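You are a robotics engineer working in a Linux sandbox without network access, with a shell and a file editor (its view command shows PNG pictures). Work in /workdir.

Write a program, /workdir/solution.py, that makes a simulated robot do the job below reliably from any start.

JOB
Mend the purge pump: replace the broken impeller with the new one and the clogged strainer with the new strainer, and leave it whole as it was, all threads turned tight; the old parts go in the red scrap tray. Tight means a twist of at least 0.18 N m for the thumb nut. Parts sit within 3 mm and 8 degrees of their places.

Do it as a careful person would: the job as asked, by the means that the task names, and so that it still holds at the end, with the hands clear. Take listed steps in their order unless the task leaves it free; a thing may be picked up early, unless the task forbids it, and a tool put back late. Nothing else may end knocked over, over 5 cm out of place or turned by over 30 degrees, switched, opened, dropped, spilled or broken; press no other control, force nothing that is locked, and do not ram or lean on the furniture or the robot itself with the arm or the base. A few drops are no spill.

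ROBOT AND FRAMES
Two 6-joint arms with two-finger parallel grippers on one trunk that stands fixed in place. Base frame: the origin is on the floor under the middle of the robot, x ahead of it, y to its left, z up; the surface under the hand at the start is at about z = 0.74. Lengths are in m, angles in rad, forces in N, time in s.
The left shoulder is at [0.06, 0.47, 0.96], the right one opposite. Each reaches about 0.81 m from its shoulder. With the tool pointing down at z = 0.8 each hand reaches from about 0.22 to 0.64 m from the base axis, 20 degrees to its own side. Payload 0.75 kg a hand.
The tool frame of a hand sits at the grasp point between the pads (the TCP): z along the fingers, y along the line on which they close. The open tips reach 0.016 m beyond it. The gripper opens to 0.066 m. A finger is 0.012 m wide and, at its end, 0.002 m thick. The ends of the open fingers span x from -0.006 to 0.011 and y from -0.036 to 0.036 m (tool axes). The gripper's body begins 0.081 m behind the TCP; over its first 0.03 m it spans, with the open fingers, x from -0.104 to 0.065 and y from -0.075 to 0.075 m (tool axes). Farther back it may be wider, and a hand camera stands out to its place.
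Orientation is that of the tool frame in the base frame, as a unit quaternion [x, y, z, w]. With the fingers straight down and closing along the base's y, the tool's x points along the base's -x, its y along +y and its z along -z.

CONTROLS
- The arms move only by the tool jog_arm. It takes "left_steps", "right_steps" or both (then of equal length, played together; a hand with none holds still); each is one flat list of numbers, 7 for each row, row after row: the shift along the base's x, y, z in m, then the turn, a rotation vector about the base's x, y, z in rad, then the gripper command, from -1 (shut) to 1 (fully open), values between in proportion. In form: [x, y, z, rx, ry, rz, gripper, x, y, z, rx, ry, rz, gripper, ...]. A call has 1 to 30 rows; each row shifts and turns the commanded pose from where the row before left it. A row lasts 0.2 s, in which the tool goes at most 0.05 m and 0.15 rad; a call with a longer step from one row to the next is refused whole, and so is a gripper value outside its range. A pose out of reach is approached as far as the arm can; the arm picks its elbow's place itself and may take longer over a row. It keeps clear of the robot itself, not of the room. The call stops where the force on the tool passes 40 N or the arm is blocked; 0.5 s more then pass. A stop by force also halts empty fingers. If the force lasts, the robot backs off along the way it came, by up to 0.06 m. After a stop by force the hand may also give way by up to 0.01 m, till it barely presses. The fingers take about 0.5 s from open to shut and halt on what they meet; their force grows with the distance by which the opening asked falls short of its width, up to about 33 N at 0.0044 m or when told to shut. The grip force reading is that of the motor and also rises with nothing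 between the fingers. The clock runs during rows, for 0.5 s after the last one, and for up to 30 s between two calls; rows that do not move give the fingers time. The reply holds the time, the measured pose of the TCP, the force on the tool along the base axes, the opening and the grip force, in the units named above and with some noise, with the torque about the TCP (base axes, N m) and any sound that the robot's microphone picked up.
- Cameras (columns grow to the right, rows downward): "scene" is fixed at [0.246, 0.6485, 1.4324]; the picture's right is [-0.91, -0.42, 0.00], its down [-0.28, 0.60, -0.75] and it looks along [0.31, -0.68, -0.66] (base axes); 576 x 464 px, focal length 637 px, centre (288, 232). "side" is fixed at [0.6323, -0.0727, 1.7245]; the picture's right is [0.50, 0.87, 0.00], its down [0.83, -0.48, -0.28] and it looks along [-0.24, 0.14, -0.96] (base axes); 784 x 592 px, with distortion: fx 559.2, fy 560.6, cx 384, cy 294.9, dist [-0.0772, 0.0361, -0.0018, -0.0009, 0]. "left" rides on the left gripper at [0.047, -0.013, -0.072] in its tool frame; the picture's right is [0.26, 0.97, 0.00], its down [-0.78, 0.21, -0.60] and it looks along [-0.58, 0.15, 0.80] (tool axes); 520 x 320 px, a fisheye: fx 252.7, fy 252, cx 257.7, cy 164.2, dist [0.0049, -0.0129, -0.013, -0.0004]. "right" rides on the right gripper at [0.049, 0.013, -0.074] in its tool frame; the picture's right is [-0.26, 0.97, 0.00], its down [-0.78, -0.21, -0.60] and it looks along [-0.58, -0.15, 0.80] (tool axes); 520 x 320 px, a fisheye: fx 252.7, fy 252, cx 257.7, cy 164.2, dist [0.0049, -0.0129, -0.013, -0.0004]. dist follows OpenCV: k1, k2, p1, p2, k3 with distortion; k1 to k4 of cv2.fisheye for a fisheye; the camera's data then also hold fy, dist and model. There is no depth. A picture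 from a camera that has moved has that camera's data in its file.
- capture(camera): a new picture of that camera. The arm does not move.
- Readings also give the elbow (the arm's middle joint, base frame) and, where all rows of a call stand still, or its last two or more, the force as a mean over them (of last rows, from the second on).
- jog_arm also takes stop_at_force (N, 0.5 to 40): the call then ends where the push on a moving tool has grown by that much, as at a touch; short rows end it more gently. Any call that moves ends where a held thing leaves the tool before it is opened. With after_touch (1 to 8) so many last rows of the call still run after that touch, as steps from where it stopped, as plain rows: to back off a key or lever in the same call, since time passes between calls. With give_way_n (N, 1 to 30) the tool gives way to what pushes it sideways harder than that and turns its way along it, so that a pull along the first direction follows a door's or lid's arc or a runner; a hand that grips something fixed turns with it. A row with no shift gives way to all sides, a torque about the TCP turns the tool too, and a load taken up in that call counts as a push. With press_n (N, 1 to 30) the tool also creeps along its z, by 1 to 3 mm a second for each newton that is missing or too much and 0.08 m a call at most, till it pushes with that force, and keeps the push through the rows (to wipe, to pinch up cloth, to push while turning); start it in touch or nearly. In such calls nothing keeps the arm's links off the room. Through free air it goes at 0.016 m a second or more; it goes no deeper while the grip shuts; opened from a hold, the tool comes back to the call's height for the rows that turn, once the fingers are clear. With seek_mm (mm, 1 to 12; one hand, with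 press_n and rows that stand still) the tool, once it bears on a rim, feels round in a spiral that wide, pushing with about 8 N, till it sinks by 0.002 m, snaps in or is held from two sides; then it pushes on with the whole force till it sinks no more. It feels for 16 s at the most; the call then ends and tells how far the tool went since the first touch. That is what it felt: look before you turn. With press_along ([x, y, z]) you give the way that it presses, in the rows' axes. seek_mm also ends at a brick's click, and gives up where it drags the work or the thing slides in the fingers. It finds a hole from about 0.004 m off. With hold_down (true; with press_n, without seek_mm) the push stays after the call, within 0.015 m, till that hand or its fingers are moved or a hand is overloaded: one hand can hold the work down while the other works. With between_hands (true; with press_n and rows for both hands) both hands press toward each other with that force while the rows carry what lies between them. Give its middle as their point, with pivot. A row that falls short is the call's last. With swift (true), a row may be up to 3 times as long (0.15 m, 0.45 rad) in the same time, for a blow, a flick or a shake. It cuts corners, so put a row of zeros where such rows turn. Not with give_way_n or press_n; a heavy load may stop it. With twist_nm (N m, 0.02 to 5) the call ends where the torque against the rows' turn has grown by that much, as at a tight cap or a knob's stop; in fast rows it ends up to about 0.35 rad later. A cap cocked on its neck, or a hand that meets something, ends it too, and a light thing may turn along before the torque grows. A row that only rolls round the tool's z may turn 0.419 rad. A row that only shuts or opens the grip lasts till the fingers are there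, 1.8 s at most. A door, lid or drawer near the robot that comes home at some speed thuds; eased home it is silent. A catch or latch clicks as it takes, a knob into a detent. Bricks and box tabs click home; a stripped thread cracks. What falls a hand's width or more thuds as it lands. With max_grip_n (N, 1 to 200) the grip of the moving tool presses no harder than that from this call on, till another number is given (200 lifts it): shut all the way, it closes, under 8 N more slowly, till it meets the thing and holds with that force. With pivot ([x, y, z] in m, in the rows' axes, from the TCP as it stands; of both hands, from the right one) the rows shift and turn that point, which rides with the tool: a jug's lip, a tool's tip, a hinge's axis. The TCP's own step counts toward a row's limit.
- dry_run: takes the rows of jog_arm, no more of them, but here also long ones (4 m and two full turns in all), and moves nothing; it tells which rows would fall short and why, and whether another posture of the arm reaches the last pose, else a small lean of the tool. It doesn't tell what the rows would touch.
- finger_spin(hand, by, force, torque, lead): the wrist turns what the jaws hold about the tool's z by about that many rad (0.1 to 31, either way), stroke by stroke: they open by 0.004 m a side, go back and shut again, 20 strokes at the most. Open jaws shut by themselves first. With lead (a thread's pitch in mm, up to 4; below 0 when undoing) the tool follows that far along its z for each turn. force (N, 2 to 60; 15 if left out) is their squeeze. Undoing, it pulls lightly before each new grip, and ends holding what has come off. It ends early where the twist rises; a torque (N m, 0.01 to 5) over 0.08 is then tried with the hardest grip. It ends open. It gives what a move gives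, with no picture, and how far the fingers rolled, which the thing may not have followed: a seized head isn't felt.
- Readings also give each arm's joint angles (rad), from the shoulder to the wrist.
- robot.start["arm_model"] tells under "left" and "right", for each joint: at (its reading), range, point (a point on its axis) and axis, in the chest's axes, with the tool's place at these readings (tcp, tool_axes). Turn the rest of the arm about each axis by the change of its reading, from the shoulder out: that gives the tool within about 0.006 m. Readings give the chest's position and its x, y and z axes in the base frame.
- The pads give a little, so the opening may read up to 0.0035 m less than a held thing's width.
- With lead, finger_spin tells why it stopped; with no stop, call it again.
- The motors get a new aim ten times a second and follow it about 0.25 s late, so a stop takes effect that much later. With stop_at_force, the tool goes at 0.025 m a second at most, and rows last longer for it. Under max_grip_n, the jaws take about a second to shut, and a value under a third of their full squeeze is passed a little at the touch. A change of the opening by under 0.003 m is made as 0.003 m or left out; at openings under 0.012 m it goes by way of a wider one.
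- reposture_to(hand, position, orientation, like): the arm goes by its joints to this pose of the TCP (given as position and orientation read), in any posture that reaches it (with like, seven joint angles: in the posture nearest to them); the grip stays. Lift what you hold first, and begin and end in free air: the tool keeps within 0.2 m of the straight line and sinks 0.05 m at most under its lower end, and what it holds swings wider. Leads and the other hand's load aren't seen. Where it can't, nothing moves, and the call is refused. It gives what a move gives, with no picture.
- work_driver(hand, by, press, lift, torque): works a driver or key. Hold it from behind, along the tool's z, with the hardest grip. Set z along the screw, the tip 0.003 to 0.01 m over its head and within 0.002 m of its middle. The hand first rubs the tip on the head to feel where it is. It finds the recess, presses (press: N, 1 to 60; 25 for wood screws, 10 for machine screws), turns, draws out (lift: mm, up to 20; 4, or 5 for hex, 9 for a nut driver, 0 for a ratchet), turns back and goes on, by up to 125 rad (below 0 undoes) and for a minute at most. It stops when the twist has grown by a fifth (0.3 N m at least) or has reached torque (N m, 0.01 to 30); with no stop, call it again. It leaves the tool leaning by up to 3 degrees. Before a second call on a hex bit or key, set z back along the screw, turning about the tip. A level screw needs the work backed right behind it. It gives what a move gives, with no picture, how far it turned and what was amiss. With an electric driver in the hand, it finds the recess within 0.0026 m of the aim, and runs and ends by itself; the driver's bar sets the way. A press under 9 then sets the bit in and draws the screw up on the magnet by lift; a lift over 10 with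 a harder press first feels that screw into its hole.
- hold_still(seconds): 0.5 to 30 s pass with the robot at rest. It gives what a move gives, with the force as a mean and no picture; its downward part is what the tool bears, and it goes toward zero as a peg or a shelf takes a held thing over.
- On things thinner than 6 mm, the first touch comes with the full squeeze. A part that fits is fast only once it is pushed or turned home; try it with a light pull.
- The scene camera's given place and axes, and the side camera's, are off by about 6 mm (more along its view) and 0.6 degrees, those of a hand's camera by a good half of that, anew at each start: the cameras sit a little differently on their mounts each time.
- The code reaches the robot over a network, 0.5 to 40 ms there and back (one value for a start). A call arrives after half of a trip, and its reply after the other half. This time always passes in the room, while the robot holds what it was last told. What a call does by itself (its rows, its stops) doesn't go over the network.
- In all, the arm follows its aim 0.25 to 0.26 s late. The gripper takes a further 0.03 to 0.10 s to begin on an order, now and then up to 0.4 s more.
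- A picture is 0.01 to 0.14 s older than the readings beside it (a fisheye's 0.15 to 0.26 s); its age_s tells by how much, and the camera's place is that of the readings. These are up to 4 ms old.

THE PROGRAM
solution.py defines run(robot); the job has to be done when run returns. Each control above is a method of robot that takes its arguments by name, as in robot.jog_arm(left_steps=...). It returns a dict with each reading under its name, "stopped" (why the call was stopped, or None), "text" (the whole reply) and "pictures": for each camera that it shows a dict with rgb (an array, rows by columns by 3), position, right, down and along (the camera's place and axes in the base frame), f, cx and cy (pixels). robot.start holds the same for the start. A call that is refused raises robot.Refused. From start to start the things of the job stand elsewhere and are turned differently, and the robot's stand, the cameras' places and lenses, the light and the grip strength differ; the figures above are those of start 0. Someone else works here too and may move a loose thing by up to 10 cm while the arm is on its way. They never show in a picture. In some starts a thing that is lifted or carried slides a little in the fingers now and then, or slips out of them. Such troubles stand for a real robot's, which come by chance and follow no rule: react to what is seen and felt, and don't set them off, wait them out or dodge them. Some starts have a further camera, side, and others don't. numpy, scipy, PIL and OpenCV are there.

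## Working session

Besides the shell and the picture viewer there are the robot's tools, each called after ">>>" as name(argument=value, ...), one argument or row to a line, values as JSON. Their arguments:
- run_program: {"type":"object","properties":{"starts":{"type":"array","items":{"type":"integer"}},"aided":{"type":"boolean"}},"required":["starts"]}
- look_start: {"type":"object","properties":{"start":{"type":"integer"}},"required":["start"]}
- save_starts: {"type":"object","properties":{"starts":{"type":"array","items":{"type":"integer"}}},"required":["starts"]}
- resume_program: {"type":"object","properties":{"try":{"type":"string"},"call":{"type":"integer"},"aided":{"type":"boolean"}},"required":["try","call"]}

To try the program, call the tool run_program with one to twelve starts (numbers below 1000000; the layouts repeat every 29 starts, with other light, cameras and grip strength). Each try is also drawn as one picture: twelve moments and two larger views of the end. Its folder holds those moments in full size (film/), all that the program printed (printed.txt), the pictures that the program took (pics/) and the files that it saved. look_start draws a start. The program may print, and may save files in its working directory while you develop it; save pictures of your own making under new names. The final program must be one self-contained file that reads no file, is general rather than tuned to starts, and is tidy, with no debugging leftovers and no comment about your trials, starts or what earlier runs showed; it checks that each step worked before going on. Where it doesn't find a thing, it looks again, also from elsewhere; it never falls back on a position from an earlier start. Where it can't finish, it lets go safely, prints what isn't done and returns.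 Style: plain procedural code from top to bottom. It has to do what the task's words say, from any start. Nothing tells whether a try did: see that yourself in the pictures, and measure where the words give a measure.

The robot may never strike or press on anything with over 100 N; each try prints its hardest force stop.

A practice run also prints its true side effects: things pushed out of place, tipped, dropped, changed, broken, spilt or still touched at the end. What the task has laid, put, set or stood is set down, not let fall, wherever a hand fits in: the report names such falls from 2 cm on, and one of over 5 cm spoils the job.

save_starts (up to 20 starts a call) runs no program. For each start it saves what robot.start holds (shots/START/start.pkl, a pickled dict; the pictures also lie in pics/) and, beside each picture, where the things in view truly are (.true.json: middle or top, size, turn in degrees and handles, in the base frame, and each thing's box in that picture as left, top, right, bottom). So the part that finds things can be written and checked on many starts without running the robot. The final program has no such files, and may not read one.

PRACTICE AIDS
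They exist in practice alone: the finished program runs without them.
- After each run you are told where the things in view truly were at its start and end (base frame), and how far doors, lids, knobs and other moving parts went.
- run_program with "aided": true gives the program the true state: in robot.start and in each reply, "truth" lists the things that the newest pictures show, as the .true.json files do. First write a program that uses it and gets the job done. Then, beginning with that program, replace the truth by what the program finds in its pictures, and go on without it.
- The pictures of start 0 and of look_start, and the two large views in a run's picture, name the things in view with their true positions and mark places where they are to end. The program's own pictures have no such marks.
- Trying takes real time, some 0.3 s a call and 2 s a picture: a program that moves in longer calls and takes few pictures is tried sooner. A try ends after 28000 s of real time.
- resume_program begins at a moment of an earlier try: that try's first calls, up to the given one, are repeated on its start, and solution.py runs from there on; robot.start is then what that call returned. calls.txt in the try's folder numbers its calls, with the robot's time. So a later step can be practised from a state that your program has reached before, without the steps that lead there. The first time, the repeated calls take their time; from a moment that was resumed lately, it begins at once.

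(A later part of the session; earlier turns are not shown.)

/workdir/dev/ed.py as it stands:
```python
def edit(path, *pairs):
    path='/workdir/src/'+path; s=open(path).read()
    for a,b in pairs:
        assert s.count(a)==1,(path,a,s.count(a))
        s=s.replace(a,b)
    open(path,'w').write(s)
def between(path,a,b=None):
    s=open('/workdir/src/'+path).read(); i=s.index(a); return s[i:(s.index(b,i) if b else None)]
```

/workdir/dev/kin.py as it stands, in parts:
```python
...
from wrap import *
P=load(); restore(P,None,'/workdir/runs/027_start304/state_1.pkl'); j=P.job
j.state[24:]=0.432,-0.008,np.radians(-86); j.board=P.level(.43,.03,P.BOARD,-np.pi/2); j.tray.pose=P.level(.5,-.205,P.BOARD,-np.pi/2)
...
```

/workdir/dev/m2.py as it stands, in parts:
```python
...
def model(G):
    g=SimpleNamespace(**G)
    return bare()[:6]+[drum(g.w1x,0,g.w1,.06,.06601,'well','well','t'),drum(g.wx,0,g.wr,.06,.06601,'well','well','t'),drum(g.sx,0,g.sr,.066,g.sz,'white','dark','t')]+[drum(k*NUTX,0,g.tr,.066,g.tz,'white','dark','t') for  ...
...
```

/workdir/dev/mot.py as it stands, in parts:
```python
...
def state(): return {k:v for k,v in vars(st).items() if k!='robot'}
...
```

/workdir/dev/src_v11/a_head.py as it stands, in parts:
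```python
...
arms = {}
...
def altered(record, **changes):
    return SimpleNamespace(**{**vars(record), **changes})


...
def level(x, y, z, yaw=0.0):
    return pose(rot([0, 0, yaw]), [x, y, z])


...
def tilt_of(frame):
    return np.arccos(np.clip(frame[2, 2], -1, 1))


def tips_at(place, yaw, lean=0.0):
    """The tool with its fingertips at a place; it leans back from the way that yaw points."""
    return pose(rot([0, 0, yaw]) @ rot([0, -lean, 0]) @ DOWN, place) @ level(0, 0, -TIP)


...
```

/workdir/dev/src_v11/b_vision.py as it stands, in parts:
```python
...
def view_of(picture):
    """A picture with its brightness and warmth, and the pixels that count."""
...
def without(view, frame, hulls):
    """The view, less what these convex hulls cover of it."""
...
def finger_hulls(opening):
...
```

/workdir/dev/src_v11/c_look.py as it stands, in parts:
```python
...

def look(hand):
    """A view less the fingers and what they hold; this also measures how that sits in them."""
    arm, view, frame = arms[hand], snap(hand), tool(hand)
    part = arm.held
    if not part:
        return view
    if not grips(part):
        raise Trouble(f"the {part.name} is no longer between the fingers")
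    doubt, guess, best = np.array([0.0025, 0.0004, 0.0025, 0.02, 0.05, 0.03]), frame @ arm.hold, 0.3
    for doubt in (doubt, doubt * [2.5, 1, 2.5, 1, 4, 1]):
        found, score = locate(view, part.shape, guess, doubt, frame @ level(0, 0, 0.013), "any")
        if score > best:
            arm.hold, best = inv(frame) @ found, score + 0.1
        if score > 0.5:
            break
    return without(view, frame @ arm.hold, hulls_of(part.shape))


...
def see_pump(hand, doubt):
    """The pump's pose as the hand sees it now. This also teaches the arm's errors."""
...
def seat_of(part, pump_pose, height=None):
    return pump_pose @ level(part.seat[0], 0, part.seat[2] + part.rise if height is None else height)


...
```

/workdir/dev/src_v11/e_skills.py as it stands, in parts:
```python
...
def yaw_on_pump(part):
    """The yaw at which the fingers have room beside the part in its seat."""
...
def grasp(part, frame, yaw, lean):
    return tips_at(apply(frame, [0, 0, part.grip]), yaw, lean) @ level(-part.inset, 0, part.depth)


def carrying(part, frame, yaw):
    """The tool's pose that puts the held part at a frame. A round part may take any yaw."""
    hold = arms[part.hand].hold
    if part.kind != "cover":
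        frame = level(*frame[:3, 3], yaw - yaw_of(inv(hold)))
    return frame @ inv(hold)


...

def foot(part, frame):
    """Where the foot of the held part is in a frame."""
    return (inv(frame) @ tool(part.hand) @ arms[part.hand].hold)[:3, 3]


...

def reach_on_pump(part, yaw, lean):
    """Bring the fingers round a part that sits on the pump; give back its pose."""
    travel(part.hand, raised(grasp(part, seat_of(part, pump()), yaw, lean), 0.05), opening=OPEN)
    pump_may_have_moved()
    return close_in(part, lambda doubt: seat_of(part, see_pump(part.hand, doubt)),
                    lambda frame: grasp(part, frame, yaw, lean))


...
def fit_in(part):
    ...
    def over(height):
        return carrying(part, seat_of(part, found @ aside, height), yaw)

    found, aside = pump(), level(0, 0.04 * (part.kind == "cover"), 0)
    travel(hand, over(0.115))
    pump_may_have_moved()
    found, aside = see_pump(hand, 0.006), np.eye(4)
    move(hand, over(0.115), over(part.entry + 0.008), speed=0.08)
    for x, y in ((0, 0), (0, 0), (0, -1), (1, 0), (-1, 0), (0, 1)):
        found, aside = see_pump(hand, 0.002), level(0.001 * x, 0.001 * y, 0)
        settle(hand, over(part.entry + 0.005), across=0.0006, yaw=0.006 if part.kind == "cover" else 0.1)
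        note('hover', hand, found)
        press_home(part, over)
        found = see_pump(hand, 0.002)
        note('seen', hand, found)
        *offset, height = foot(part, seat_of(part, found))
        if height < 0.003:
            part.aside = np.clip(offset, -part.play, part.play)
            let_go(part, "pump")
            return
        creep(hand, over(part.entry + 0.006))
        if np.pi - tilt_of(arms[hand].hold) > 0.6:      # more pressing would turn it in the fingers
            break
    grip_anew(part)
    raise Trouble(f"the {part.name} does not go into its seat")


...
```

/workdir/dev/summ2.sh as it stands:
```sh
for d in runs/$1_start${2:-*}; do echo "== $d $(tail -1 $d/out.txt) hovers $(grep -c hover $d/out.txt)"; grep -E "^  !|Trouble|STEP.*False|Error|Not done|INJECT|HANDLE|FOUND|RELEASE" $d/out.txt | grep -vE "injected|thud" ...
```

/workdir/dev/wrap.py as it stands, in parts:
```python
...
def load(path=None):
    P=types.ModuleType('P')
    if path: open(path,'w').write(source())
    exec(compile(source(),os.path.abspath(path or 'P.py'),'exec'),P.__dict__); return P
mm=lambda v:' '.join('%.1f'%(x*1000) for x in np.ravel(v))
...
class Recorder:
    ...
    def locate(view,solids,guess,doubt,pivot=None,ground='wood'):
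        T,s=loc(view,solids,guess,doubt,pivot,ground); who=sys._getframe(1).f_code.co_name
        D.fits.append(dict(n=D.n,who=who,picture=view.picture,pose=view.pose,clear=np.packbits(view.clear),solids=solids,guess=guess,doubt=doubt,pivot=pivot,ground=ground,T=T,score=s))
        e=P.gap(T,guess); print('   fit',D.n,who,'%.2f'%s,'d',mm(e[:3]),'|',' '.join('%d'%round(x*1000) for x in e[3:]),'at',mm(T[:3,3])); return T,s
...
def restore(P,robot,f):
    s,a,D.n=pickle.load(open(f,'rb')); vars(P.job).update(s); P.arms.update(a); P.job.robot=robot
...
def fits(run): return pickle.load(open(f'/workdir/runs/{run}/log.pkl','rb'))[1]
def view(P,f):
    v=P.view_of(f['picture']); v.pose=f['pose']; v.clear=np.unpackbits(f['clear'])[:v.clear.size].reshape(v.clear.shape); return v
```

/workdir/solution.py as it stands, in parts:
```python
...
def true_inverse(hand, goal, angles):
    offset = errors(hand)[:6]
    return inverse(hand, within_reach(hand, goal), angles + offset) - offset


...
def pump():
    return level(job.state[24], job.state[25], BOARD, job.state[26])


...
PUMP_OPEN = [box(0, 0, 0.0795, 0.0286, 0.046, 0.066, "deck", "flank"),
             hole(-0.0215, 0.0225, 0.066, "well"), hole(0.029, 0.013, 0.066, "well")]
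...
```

View /workdir/dev/show.png

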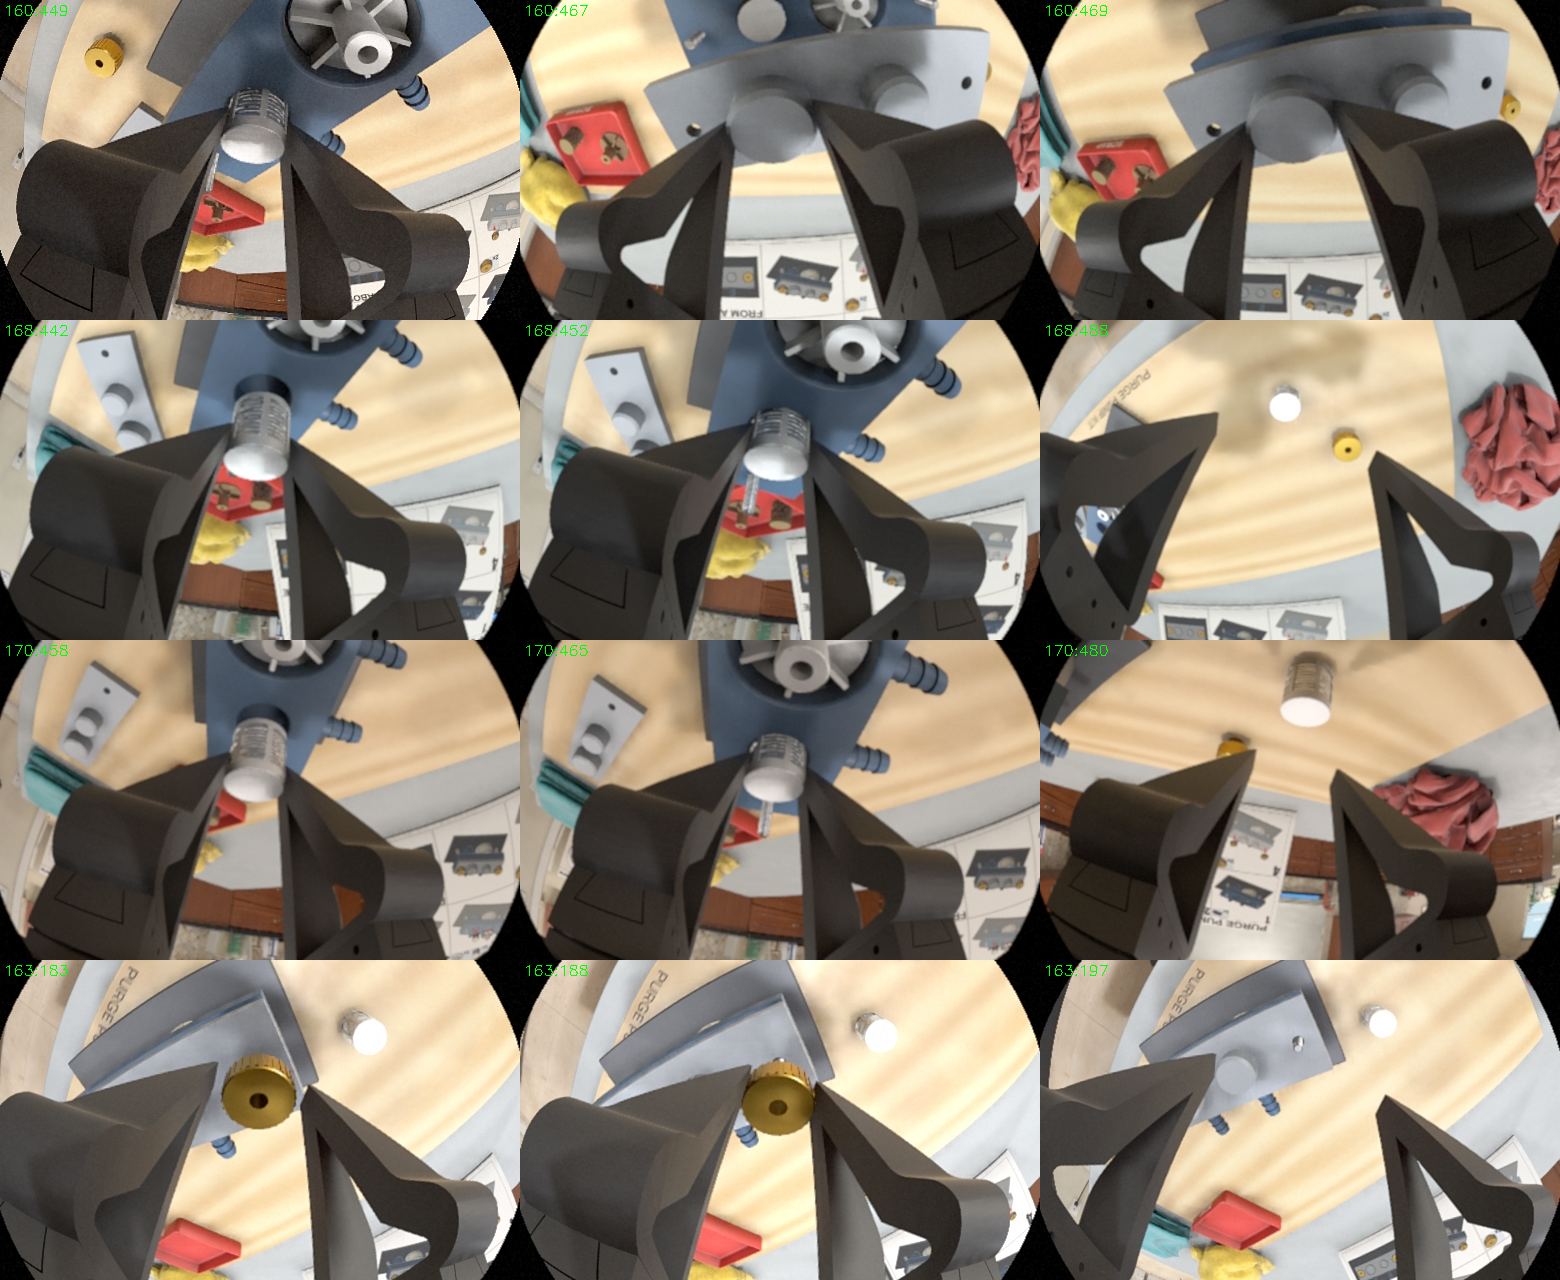

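```bash
cd /workdir; cat > dev/sunk.py <<'EOF'
import sys,json,re; sys.path.insert(0,'/workdir/dev')
from wrap import *
from PIL import Image
P=load(); restore(P,None,'/workdir/runs/027_start304/state_1.pkl'); j=P.job
part=j.new[1]; cut=[P.altered(part.shape[0],low=.012,lines='tv')]; cutb=[P.altered(part.shape[0],low=.012)]
d0=np.array([0.0025, 0.0004, 0.0025, 0.02, 0.05, 0.03])
def refit(v,shape,guess,pivot):
    best,out=.3,guess
    for d in (d0,d0*[2.5,1,2.5,1,4,1]):
        F,s=P.locate(v,shape,guess,d,pivot,'any')
        if s>best: out,best=F,s+.1
        if s>.5: break
    return out,best-.1
def show(tag,v,guess,pivot):
    o=tag
    for sh in (part.shape,cut,cutb):
        F,s=refit(v,sh,guess,pivot); R=P.inv(guess)@F; o+=' | s%.2f dz %5.1f xy %4.1f tilt %.2f'%(s,1e3*R[2,3],1e3*np.hypot(*R[:2,3]),P.tilt_of(R))
    print(o)
M=P.arms['left'].mount
for s,a,b in ((168,442,452),(170,458,465),(160,441,449)):
    hold=P.inv(P.grasp(part,np.eye(4),0,.44)); T=P.tips_at([0,0,0],0,.44)
    for n in (a,a,b):
        p=json.load(open(f'runs/041_start{s}/pics/{n}_left.json')); p['rgb']=np.array(Image.open(f'runs/041_start{s}/pics/{n}_left.png').convert('RGB'))
        v=P.view_of(p); v.pose=T@M; v=P.without(v,T,P.finger_hulls(.0225))
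        if n==a: hold=P.inv(T)@P.locate(v,part.shape,T@hold,[.003,.002,.003,.02,.04,.03],T@P.level(0,0,.013),'any')[0]
        else: show('041_%d     '%s,v,T@hold,T@P.level(0,0,.013))
for d in sorted(glob.glob('runs/040_*')+glob.glob('runs/021_*')+glob.glob('runs/025_*')):
    if not os.path.exists(d+'/out.txt'): continue
    t=open(d+'/out.txt').read()
    if 'STEP fit the new strainer' not in t: continue
    t=t[t.index('STEP put the clogged'):t.index('STEP fit the new strainer')]
    ns=[int(m.group(1)) for m in re.finditer(r'(\d+) seen foot',t)]
    F=fits(d[5:])
    for n in ns:
        f=[f for f in F if f['n']==n and f['who']=='look'][0]; show(d[5:].replace('start','')+' %d '%n,view(P,f),f['guess'],f['pivot'])
EOF
timeout 240 python3 dev/sunk.py
```

```text
041_168      | s0.40 dz  11.2 xy  5.2 tilt 0.46 | s0.78 dz   0.1 xy  0.5 tilt 0.01 | s0.53 dz  -0.6 xy  0.9 tilt 0.02
041_170      | s0.30 dz  -1.1 xy  1.1 tilt 0.19 | s0.71 dz   0.2 xy  0.4 tilt 0.00 | s0.58 dz   0.7 xy  1.4 tilt 0.01
041_160      | s0.49 dz   0.8 xy  1.0 tilt 0.04 | s0.73 dz   0.6 xy  0.6 tilt 0.04 | s0.57 dz   0.2 xy  0.2 tilt 0.01
021_100 373  | s0.52 dz  -0.5 xy  0.7 tilt 0.00 | s0.82 dz  -0.4 xy  0.5 tilt 0.01 | s0.67 dz  -0.1 xy  0.3 tilt 0.01
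021_101 357  | s0.55 dz   0.6 xy  0.6 tilt 0.01 | s0.75 dz   0.2 xy  0.2 tilt 0.00 | s0.66 dz   0.6 xy  0.6 tilt 0.01
021_102 384  | s0.45 dz  -0.2 xy  0.4 tilt 0.00 | s0.80 dz   0.0 xy  0.1 tilt 0.00 | s0.65 dz  -0.1 xy  0.3 tilt 0.00
021_103 403  | s0.46 dz   0.0 xy  0.2 tilt 0.00 | s0.62 dz   0.3 xy  0.3 tilt 0.01 | s0.52 dz  -0.3 xy  0.6 tilt 0.01
021_104 411  | s0.46 dz   0.1 xy  0.2 tilt 0.01 | s0.80 dz  -0.0 xy  0.1 tilt 0.00 | s0.69 dz   0.1 xy  0.2 tilt 0.00
021_105 378  | s0.54 dz  -0.2 xy  0.8 tilt 0.02 | s0.83 dz   0.2 xy  0.1 tilt 0.00 | s0.70 dz  -0.1 xy  0.6 tilt 0.01
021_106 350  | s0.49 dz  -0.1 xy  0.2 tilt 0.00 | s0.89 dz  -0.0 xy  0.1 tilt 0.00 | s0.66 dz  -0.1 xy  0.2 tilt 0.00
021_107 394  | s0.49 dz  -0.1 xy  0.1 tilt 0.01 | s0.83 dz  -0.2 xy  0.2 tilt 0.00 | s0.68 dz  -0.3 xy  0.4 tilt 0.00
021_108 386  | s0.53 dz  -0.0 xy  0.3 tilt 0.01 | s0.84 dz  -0.1 xy  0.2 tilt 0.01 | s0.43 dz  -2.1 xy  0.5 tilt 0.02
021_109 392  | s0.44 dz  -0.2 xy  0.5 tilt 0.01 | s0.66 dz  -0.0 xy  0.3 tilt 0.01 | s0.48 dz  -0.1 xy  0.3 tilt 0.01
021_110 402  | s0.41 dz   5.6 xy  2.3 tilt 0.02 | s0.74 dz   0.1 xy  0.3 tilt 0.00 | s0.54 dz   0.1 xy  0.2 tilt 0.01
021_110 414  | s0.31 dz   3.9 xy  4.0 tilt 0.01 | s0.68 dz   0.1 xy  0.2 tilt 0.05 | s0.55 dz   0.0 xy  0.3 tilt 0.00
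021_110 424  | s0.41 dz  -0.3 xy  0.8 tilt 0.03 | s0.60 dz   0.1 xy  0.1 tilt 0.02 | s0.57 dz   0.2 xy  0.3 tilt 0.03
025_112 405  | s0.51 dz   0.0 xy  0.0 tilt 0.00 | s0.75 dz   0.0 xy  0.1 tilt 0.00 | s0.57 dz   0.1 xy  0.1 tilt 0.00
025_113 371  | s0.49 dz   0.3 xy  0.7 tilt 0.01 | s0.88 dz   0.1 xy  0.3 tilt 0.01 | s0.65 dz  -0.1 xy  0.1 tilt 0.00
025_120 379  | s0.47 dz   0.0 xy  0.2 tilt 0.01 | s0.74 dz   0.2 xy  0.4 tilt 0.01 | s0.61 dz   0.7 xy  1.3 tilt 0.02
025_202 522  | s0.52 dz  -0.2 xy  0.3 tilt 0.00 | s0.89 dz   0.0 xy  0.1 tilt 0.00 | s0.68 dz  -0.0 xy  0.1 tilt 0.00
025_203 475  | s0.48 dz  -0.1 xy  0.8 tilt 0.02 | s0.67 dz   0.5 xy  0.3 tilt 0.00 | s0.58 dz   0.6 xy  0.3 tilt 0.00
025_204 529  | s0.55 dz  -0.1 xy  0.3 tilt 0.00 | s0.82 dz   0.0 xy  0.1 tilt 0.00 | s0.59 dz   0.1 xy  0.1 tilt 0.00
025_3 350  | s0.56 dz  -0.1 xy  0.3 tilt 0.01 | s0.83 dz   0.0 xy  0.1 tilt 0.00 | s0.59 dz   0.3 xy  0.2 tilt 0.00
040_132 474  | s0.52 dz  -0.0 xy  0.3 tilt 0.01 | s0.79 dz   0.1 xy  0.1 tilt 0.00 | s0.57 dz   1.0 xy  1.4 tilt 0.02
040_142 448  | s0.47 dz   0.2 xy  0.5 tilt 0.00 | s0.80 dz   0.1 xy  0.4 tilt 0.01 | s0.63 dz   0.3 xy  0.6 tilt 0.01
040_154 398  | s0.66 dz   0.0 xy  0.2 tilt 0.00 | s0.61 dz   0.1 xy  0.0 tilt 0.00 | s0.56 dz   0.2 xy  0.1 tilt 0.00
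040_154 409  | s0.50 dz   0.3 xy  0.4 tilt 0.01 | s0.72 dz   0.1 xy  0.1 tilt 0.01 | s0.63 dz   0.3 xy  0.4 tilt 0.01
040_158 445  | s0.52 dz   0.2 xy  0.4 tilt 0.01 | s0.89 dz   0.1 xy  0.1 tilt 0.00 | s0.69 dz  -0.1 xy  0.1 tilt 0.00
```

```bash
cd /workdir; python3 - <<'EOF'
import sys; sys.path.insert(0,'dev')
from ed import *
feet=between('e_skills.py','def foot(part','def reach_on_pump')
edit('e_skills.py',(feet,''),
('''    for x, y in ((0, 0), (0, 0), (0, -1), (1, 0), (-1, 0), (0, 1)):
        found, aside = see_pump(hand, 0.002), level(0.001 * x, 0.001 * y, 0)
''','''    for attempt, (x, y) in enumerate([(0, 0), (0, 0), (0, -1), (1, 0), (-1, 0), (0, 1)]):
        found, aside = see_pump(hand, 0.002), level(0.001 * x, 0.001 * y, 0)
        if attempt and np.pi - tilt_of(arms[hand].hold) > 0.6:
            break       # under such a lean, more pressing would turn the part in the fingers
'''),
('''        if np.pi - tilt_of(arms[hand].hold) > 0.6:      # more pressing would turn it in the fingers
            break
''',''))
edit('c_look.py',('def look(hand):',feet+'''def exposed(part):
    """The solids of the held part, less what the pump hides of a strainer that is in its seat."""
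    *offset, height = foot(part, pump() @ level(part.seat[0], 0, PUMP_OPEN[0].high))
    if part.kind == "strainer" and -0.02 < height < -0.002 and norm(offset) < 0.01:
        return [altered(part.shape[0], low=-height, lines="tv")]
    return part.shape


def look(hand):'''),
('locate(view, part.shape, guess, doubt, frame @ level(0, 0, 0.013), "any")','locate(view, exposed(part), guess, doubt, frame @ level(0, 0, 0.013), "any")'))
EOF
cat > dev/t12.py <<'EOF'
import sys,json; sys.path.insert(0,'/workdir/dev')
from wrap import *
from PIL import Image
P=load(); restore(P,None,'/workdir/runs/027_start304/state_1.pkl'); j=P.job
j.state[24:]=0.42,0.0,np.radians(-86); part=j.new[1]; part.hand=h='left'; a=P.arms[h]; a.held=part; j.reply['left_width']=.0225
for s,n0,n1 in ((168,442,452),(170,458,465)):
    a.hold=P.inv(P.grasp(part,np.eye(4),0,.44))
    for n,z in ((n0,.074),(n0,.074),(n0,.074),(n1,.054)):
        g=P.carrying(part,P.seat_of(part,P.pump(),z),P.yaw_on_pump(part))
        j.reply['left_joint angles']=np.insert(P.true_inverse(h,g,np.array([.9,.6,1.3,0,.8,0]))*a.model.sign,2,0)
        p=json.load(open(f'runs/041_start{s}/pics/{n}_left.json')); p['rgb']=np.array(Image.open(f'runs/041_start{s}/pics/{n}_left.png').convert('RGB'))
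        j.robot=types.SimpleNamespace(capture=lambda camera:{'pictures':{camera:p}})
        P.look(h); print(s,n,P.exposed(part)[0].lines,mm(P.foot(part,P.seat_of(part,P.pump()))),'lean %.2f'%(np.pi-P.tilt_of(a.hold)))
EOF
python3 dev/t12.py; python3 dev/kin.py 2 1; python3 dev/names.py; python3 dev/build.py; diff dev/solution_v11.py solution.py; grep -nE "open\(|pickle|truth|note\(|imwrite|sleep" solution.py; rm -rf dev/src_v12; cp -r src dev/src_v12; cp solution.py dev/solution_v12.py
```

```text
168 442 tbv -2.3 -1.4 19.4 lean 0.44
168 442 tbv -0.1 -0.1 20.1 lean 0.44
168 442 tbv 0.1 0.0 20.1 lean 0.41
168 452 tv -0.5 -0.4 0.2 lean 0.42
170 458 tbv 2.4 1.7 17.6 lean 0.40
170 458 tbv 0.5 0.4 19.4 lean 0.40
170 458 tbv 0.1 0.1 19.8 lean 0.40
170 465 tv -0.3 -0.2 0.2 lean 0.40
impeller l 0.44 0.30 r0.42 lean 0.22 turn 0.0 b0.51 t0.09 s0.08 e1.92 | b0.59 t0.09 s0.17 e0.96
strainer l 0.32 0.30 r0.32 lean 0.42 turn 0.9 b0.45 t0.94 s0.15 e2.25 | b0.51 t0.76 s0.21 e0.99 | lay b0.61 t0.83 s0.25 e0.66 r0.44 board
unused {'run'}
locate undefined set() unused set() shadows {'fit'}
calibrate undefined set() unused {'eye'} shadows {'fit'}
search undefined set() unused set() shadows {'fit'}
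[]
1855 lines; longest 105
785a786,802
> def foot(part, frame):
>     """Where the foot of the held part is in a frame."""
>     return (inv(frame) @ tool(part.hand) @ arms[part.hand].hold)[:3, 3]
> 
> 
> def foot_height(part, frame):
>     return foot(part, frame)[2]
> 
> 
> def exposed(part):
>     """The solids of the held part, less what the pump hides of a strainer that is in its seat."""
>     *offset, height = foot(part, pump() @ level(part.seat[0], 0, PUMP_OPEN[0].high))
>     if part.kind == "strainer" and -0.02 < height < -0.002 and norm(offset) < 0.01:
>         return [altered(part.shape[0], low=-height, lines="tv")]
>     return part.shape
> 
> 
796c813
<         found, score = locate(view, part.shape, guess, doubt, frame @ level(0, 0, 0.013), "any")
---
>         found, score = locate(view, exposed(part), guess, doubt, frame @ level(0, 0, 0.013), "any")
1246,1254d1262
< def foot(part, frame):
<     """Where the foot of the held part is in a frame."""
<     return (inv(frame) @ tool(part.hand) @ arms[part.hand].hold)[:3, 3]
< 
< 
< def foot_height(part, frame):
<     return foot(part, frame)[2]
< 
< 
1342c1350
<     for x, y in ((0, 0), (0, 0), (0, -1), (1, 0), (-1, 0), (0, 1)):
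---
>     for attempt, (x, y) in enumerate([(0, 0), (0, 0), (0, -1), (1, 0), (-1, 0), (0, 1)]):
1343a1352,1353
>         if attempt and np.pi - tilt_of(arms[hand].hold) > 0.6:
>             break       # under such a lean, more pressing would turn the part in the fingers
1353,1354d1362
<         if np.pi - tilt_of(arms[hand].hold) > 0.6:      # more pressing would turn it in the fingers
<             break
```

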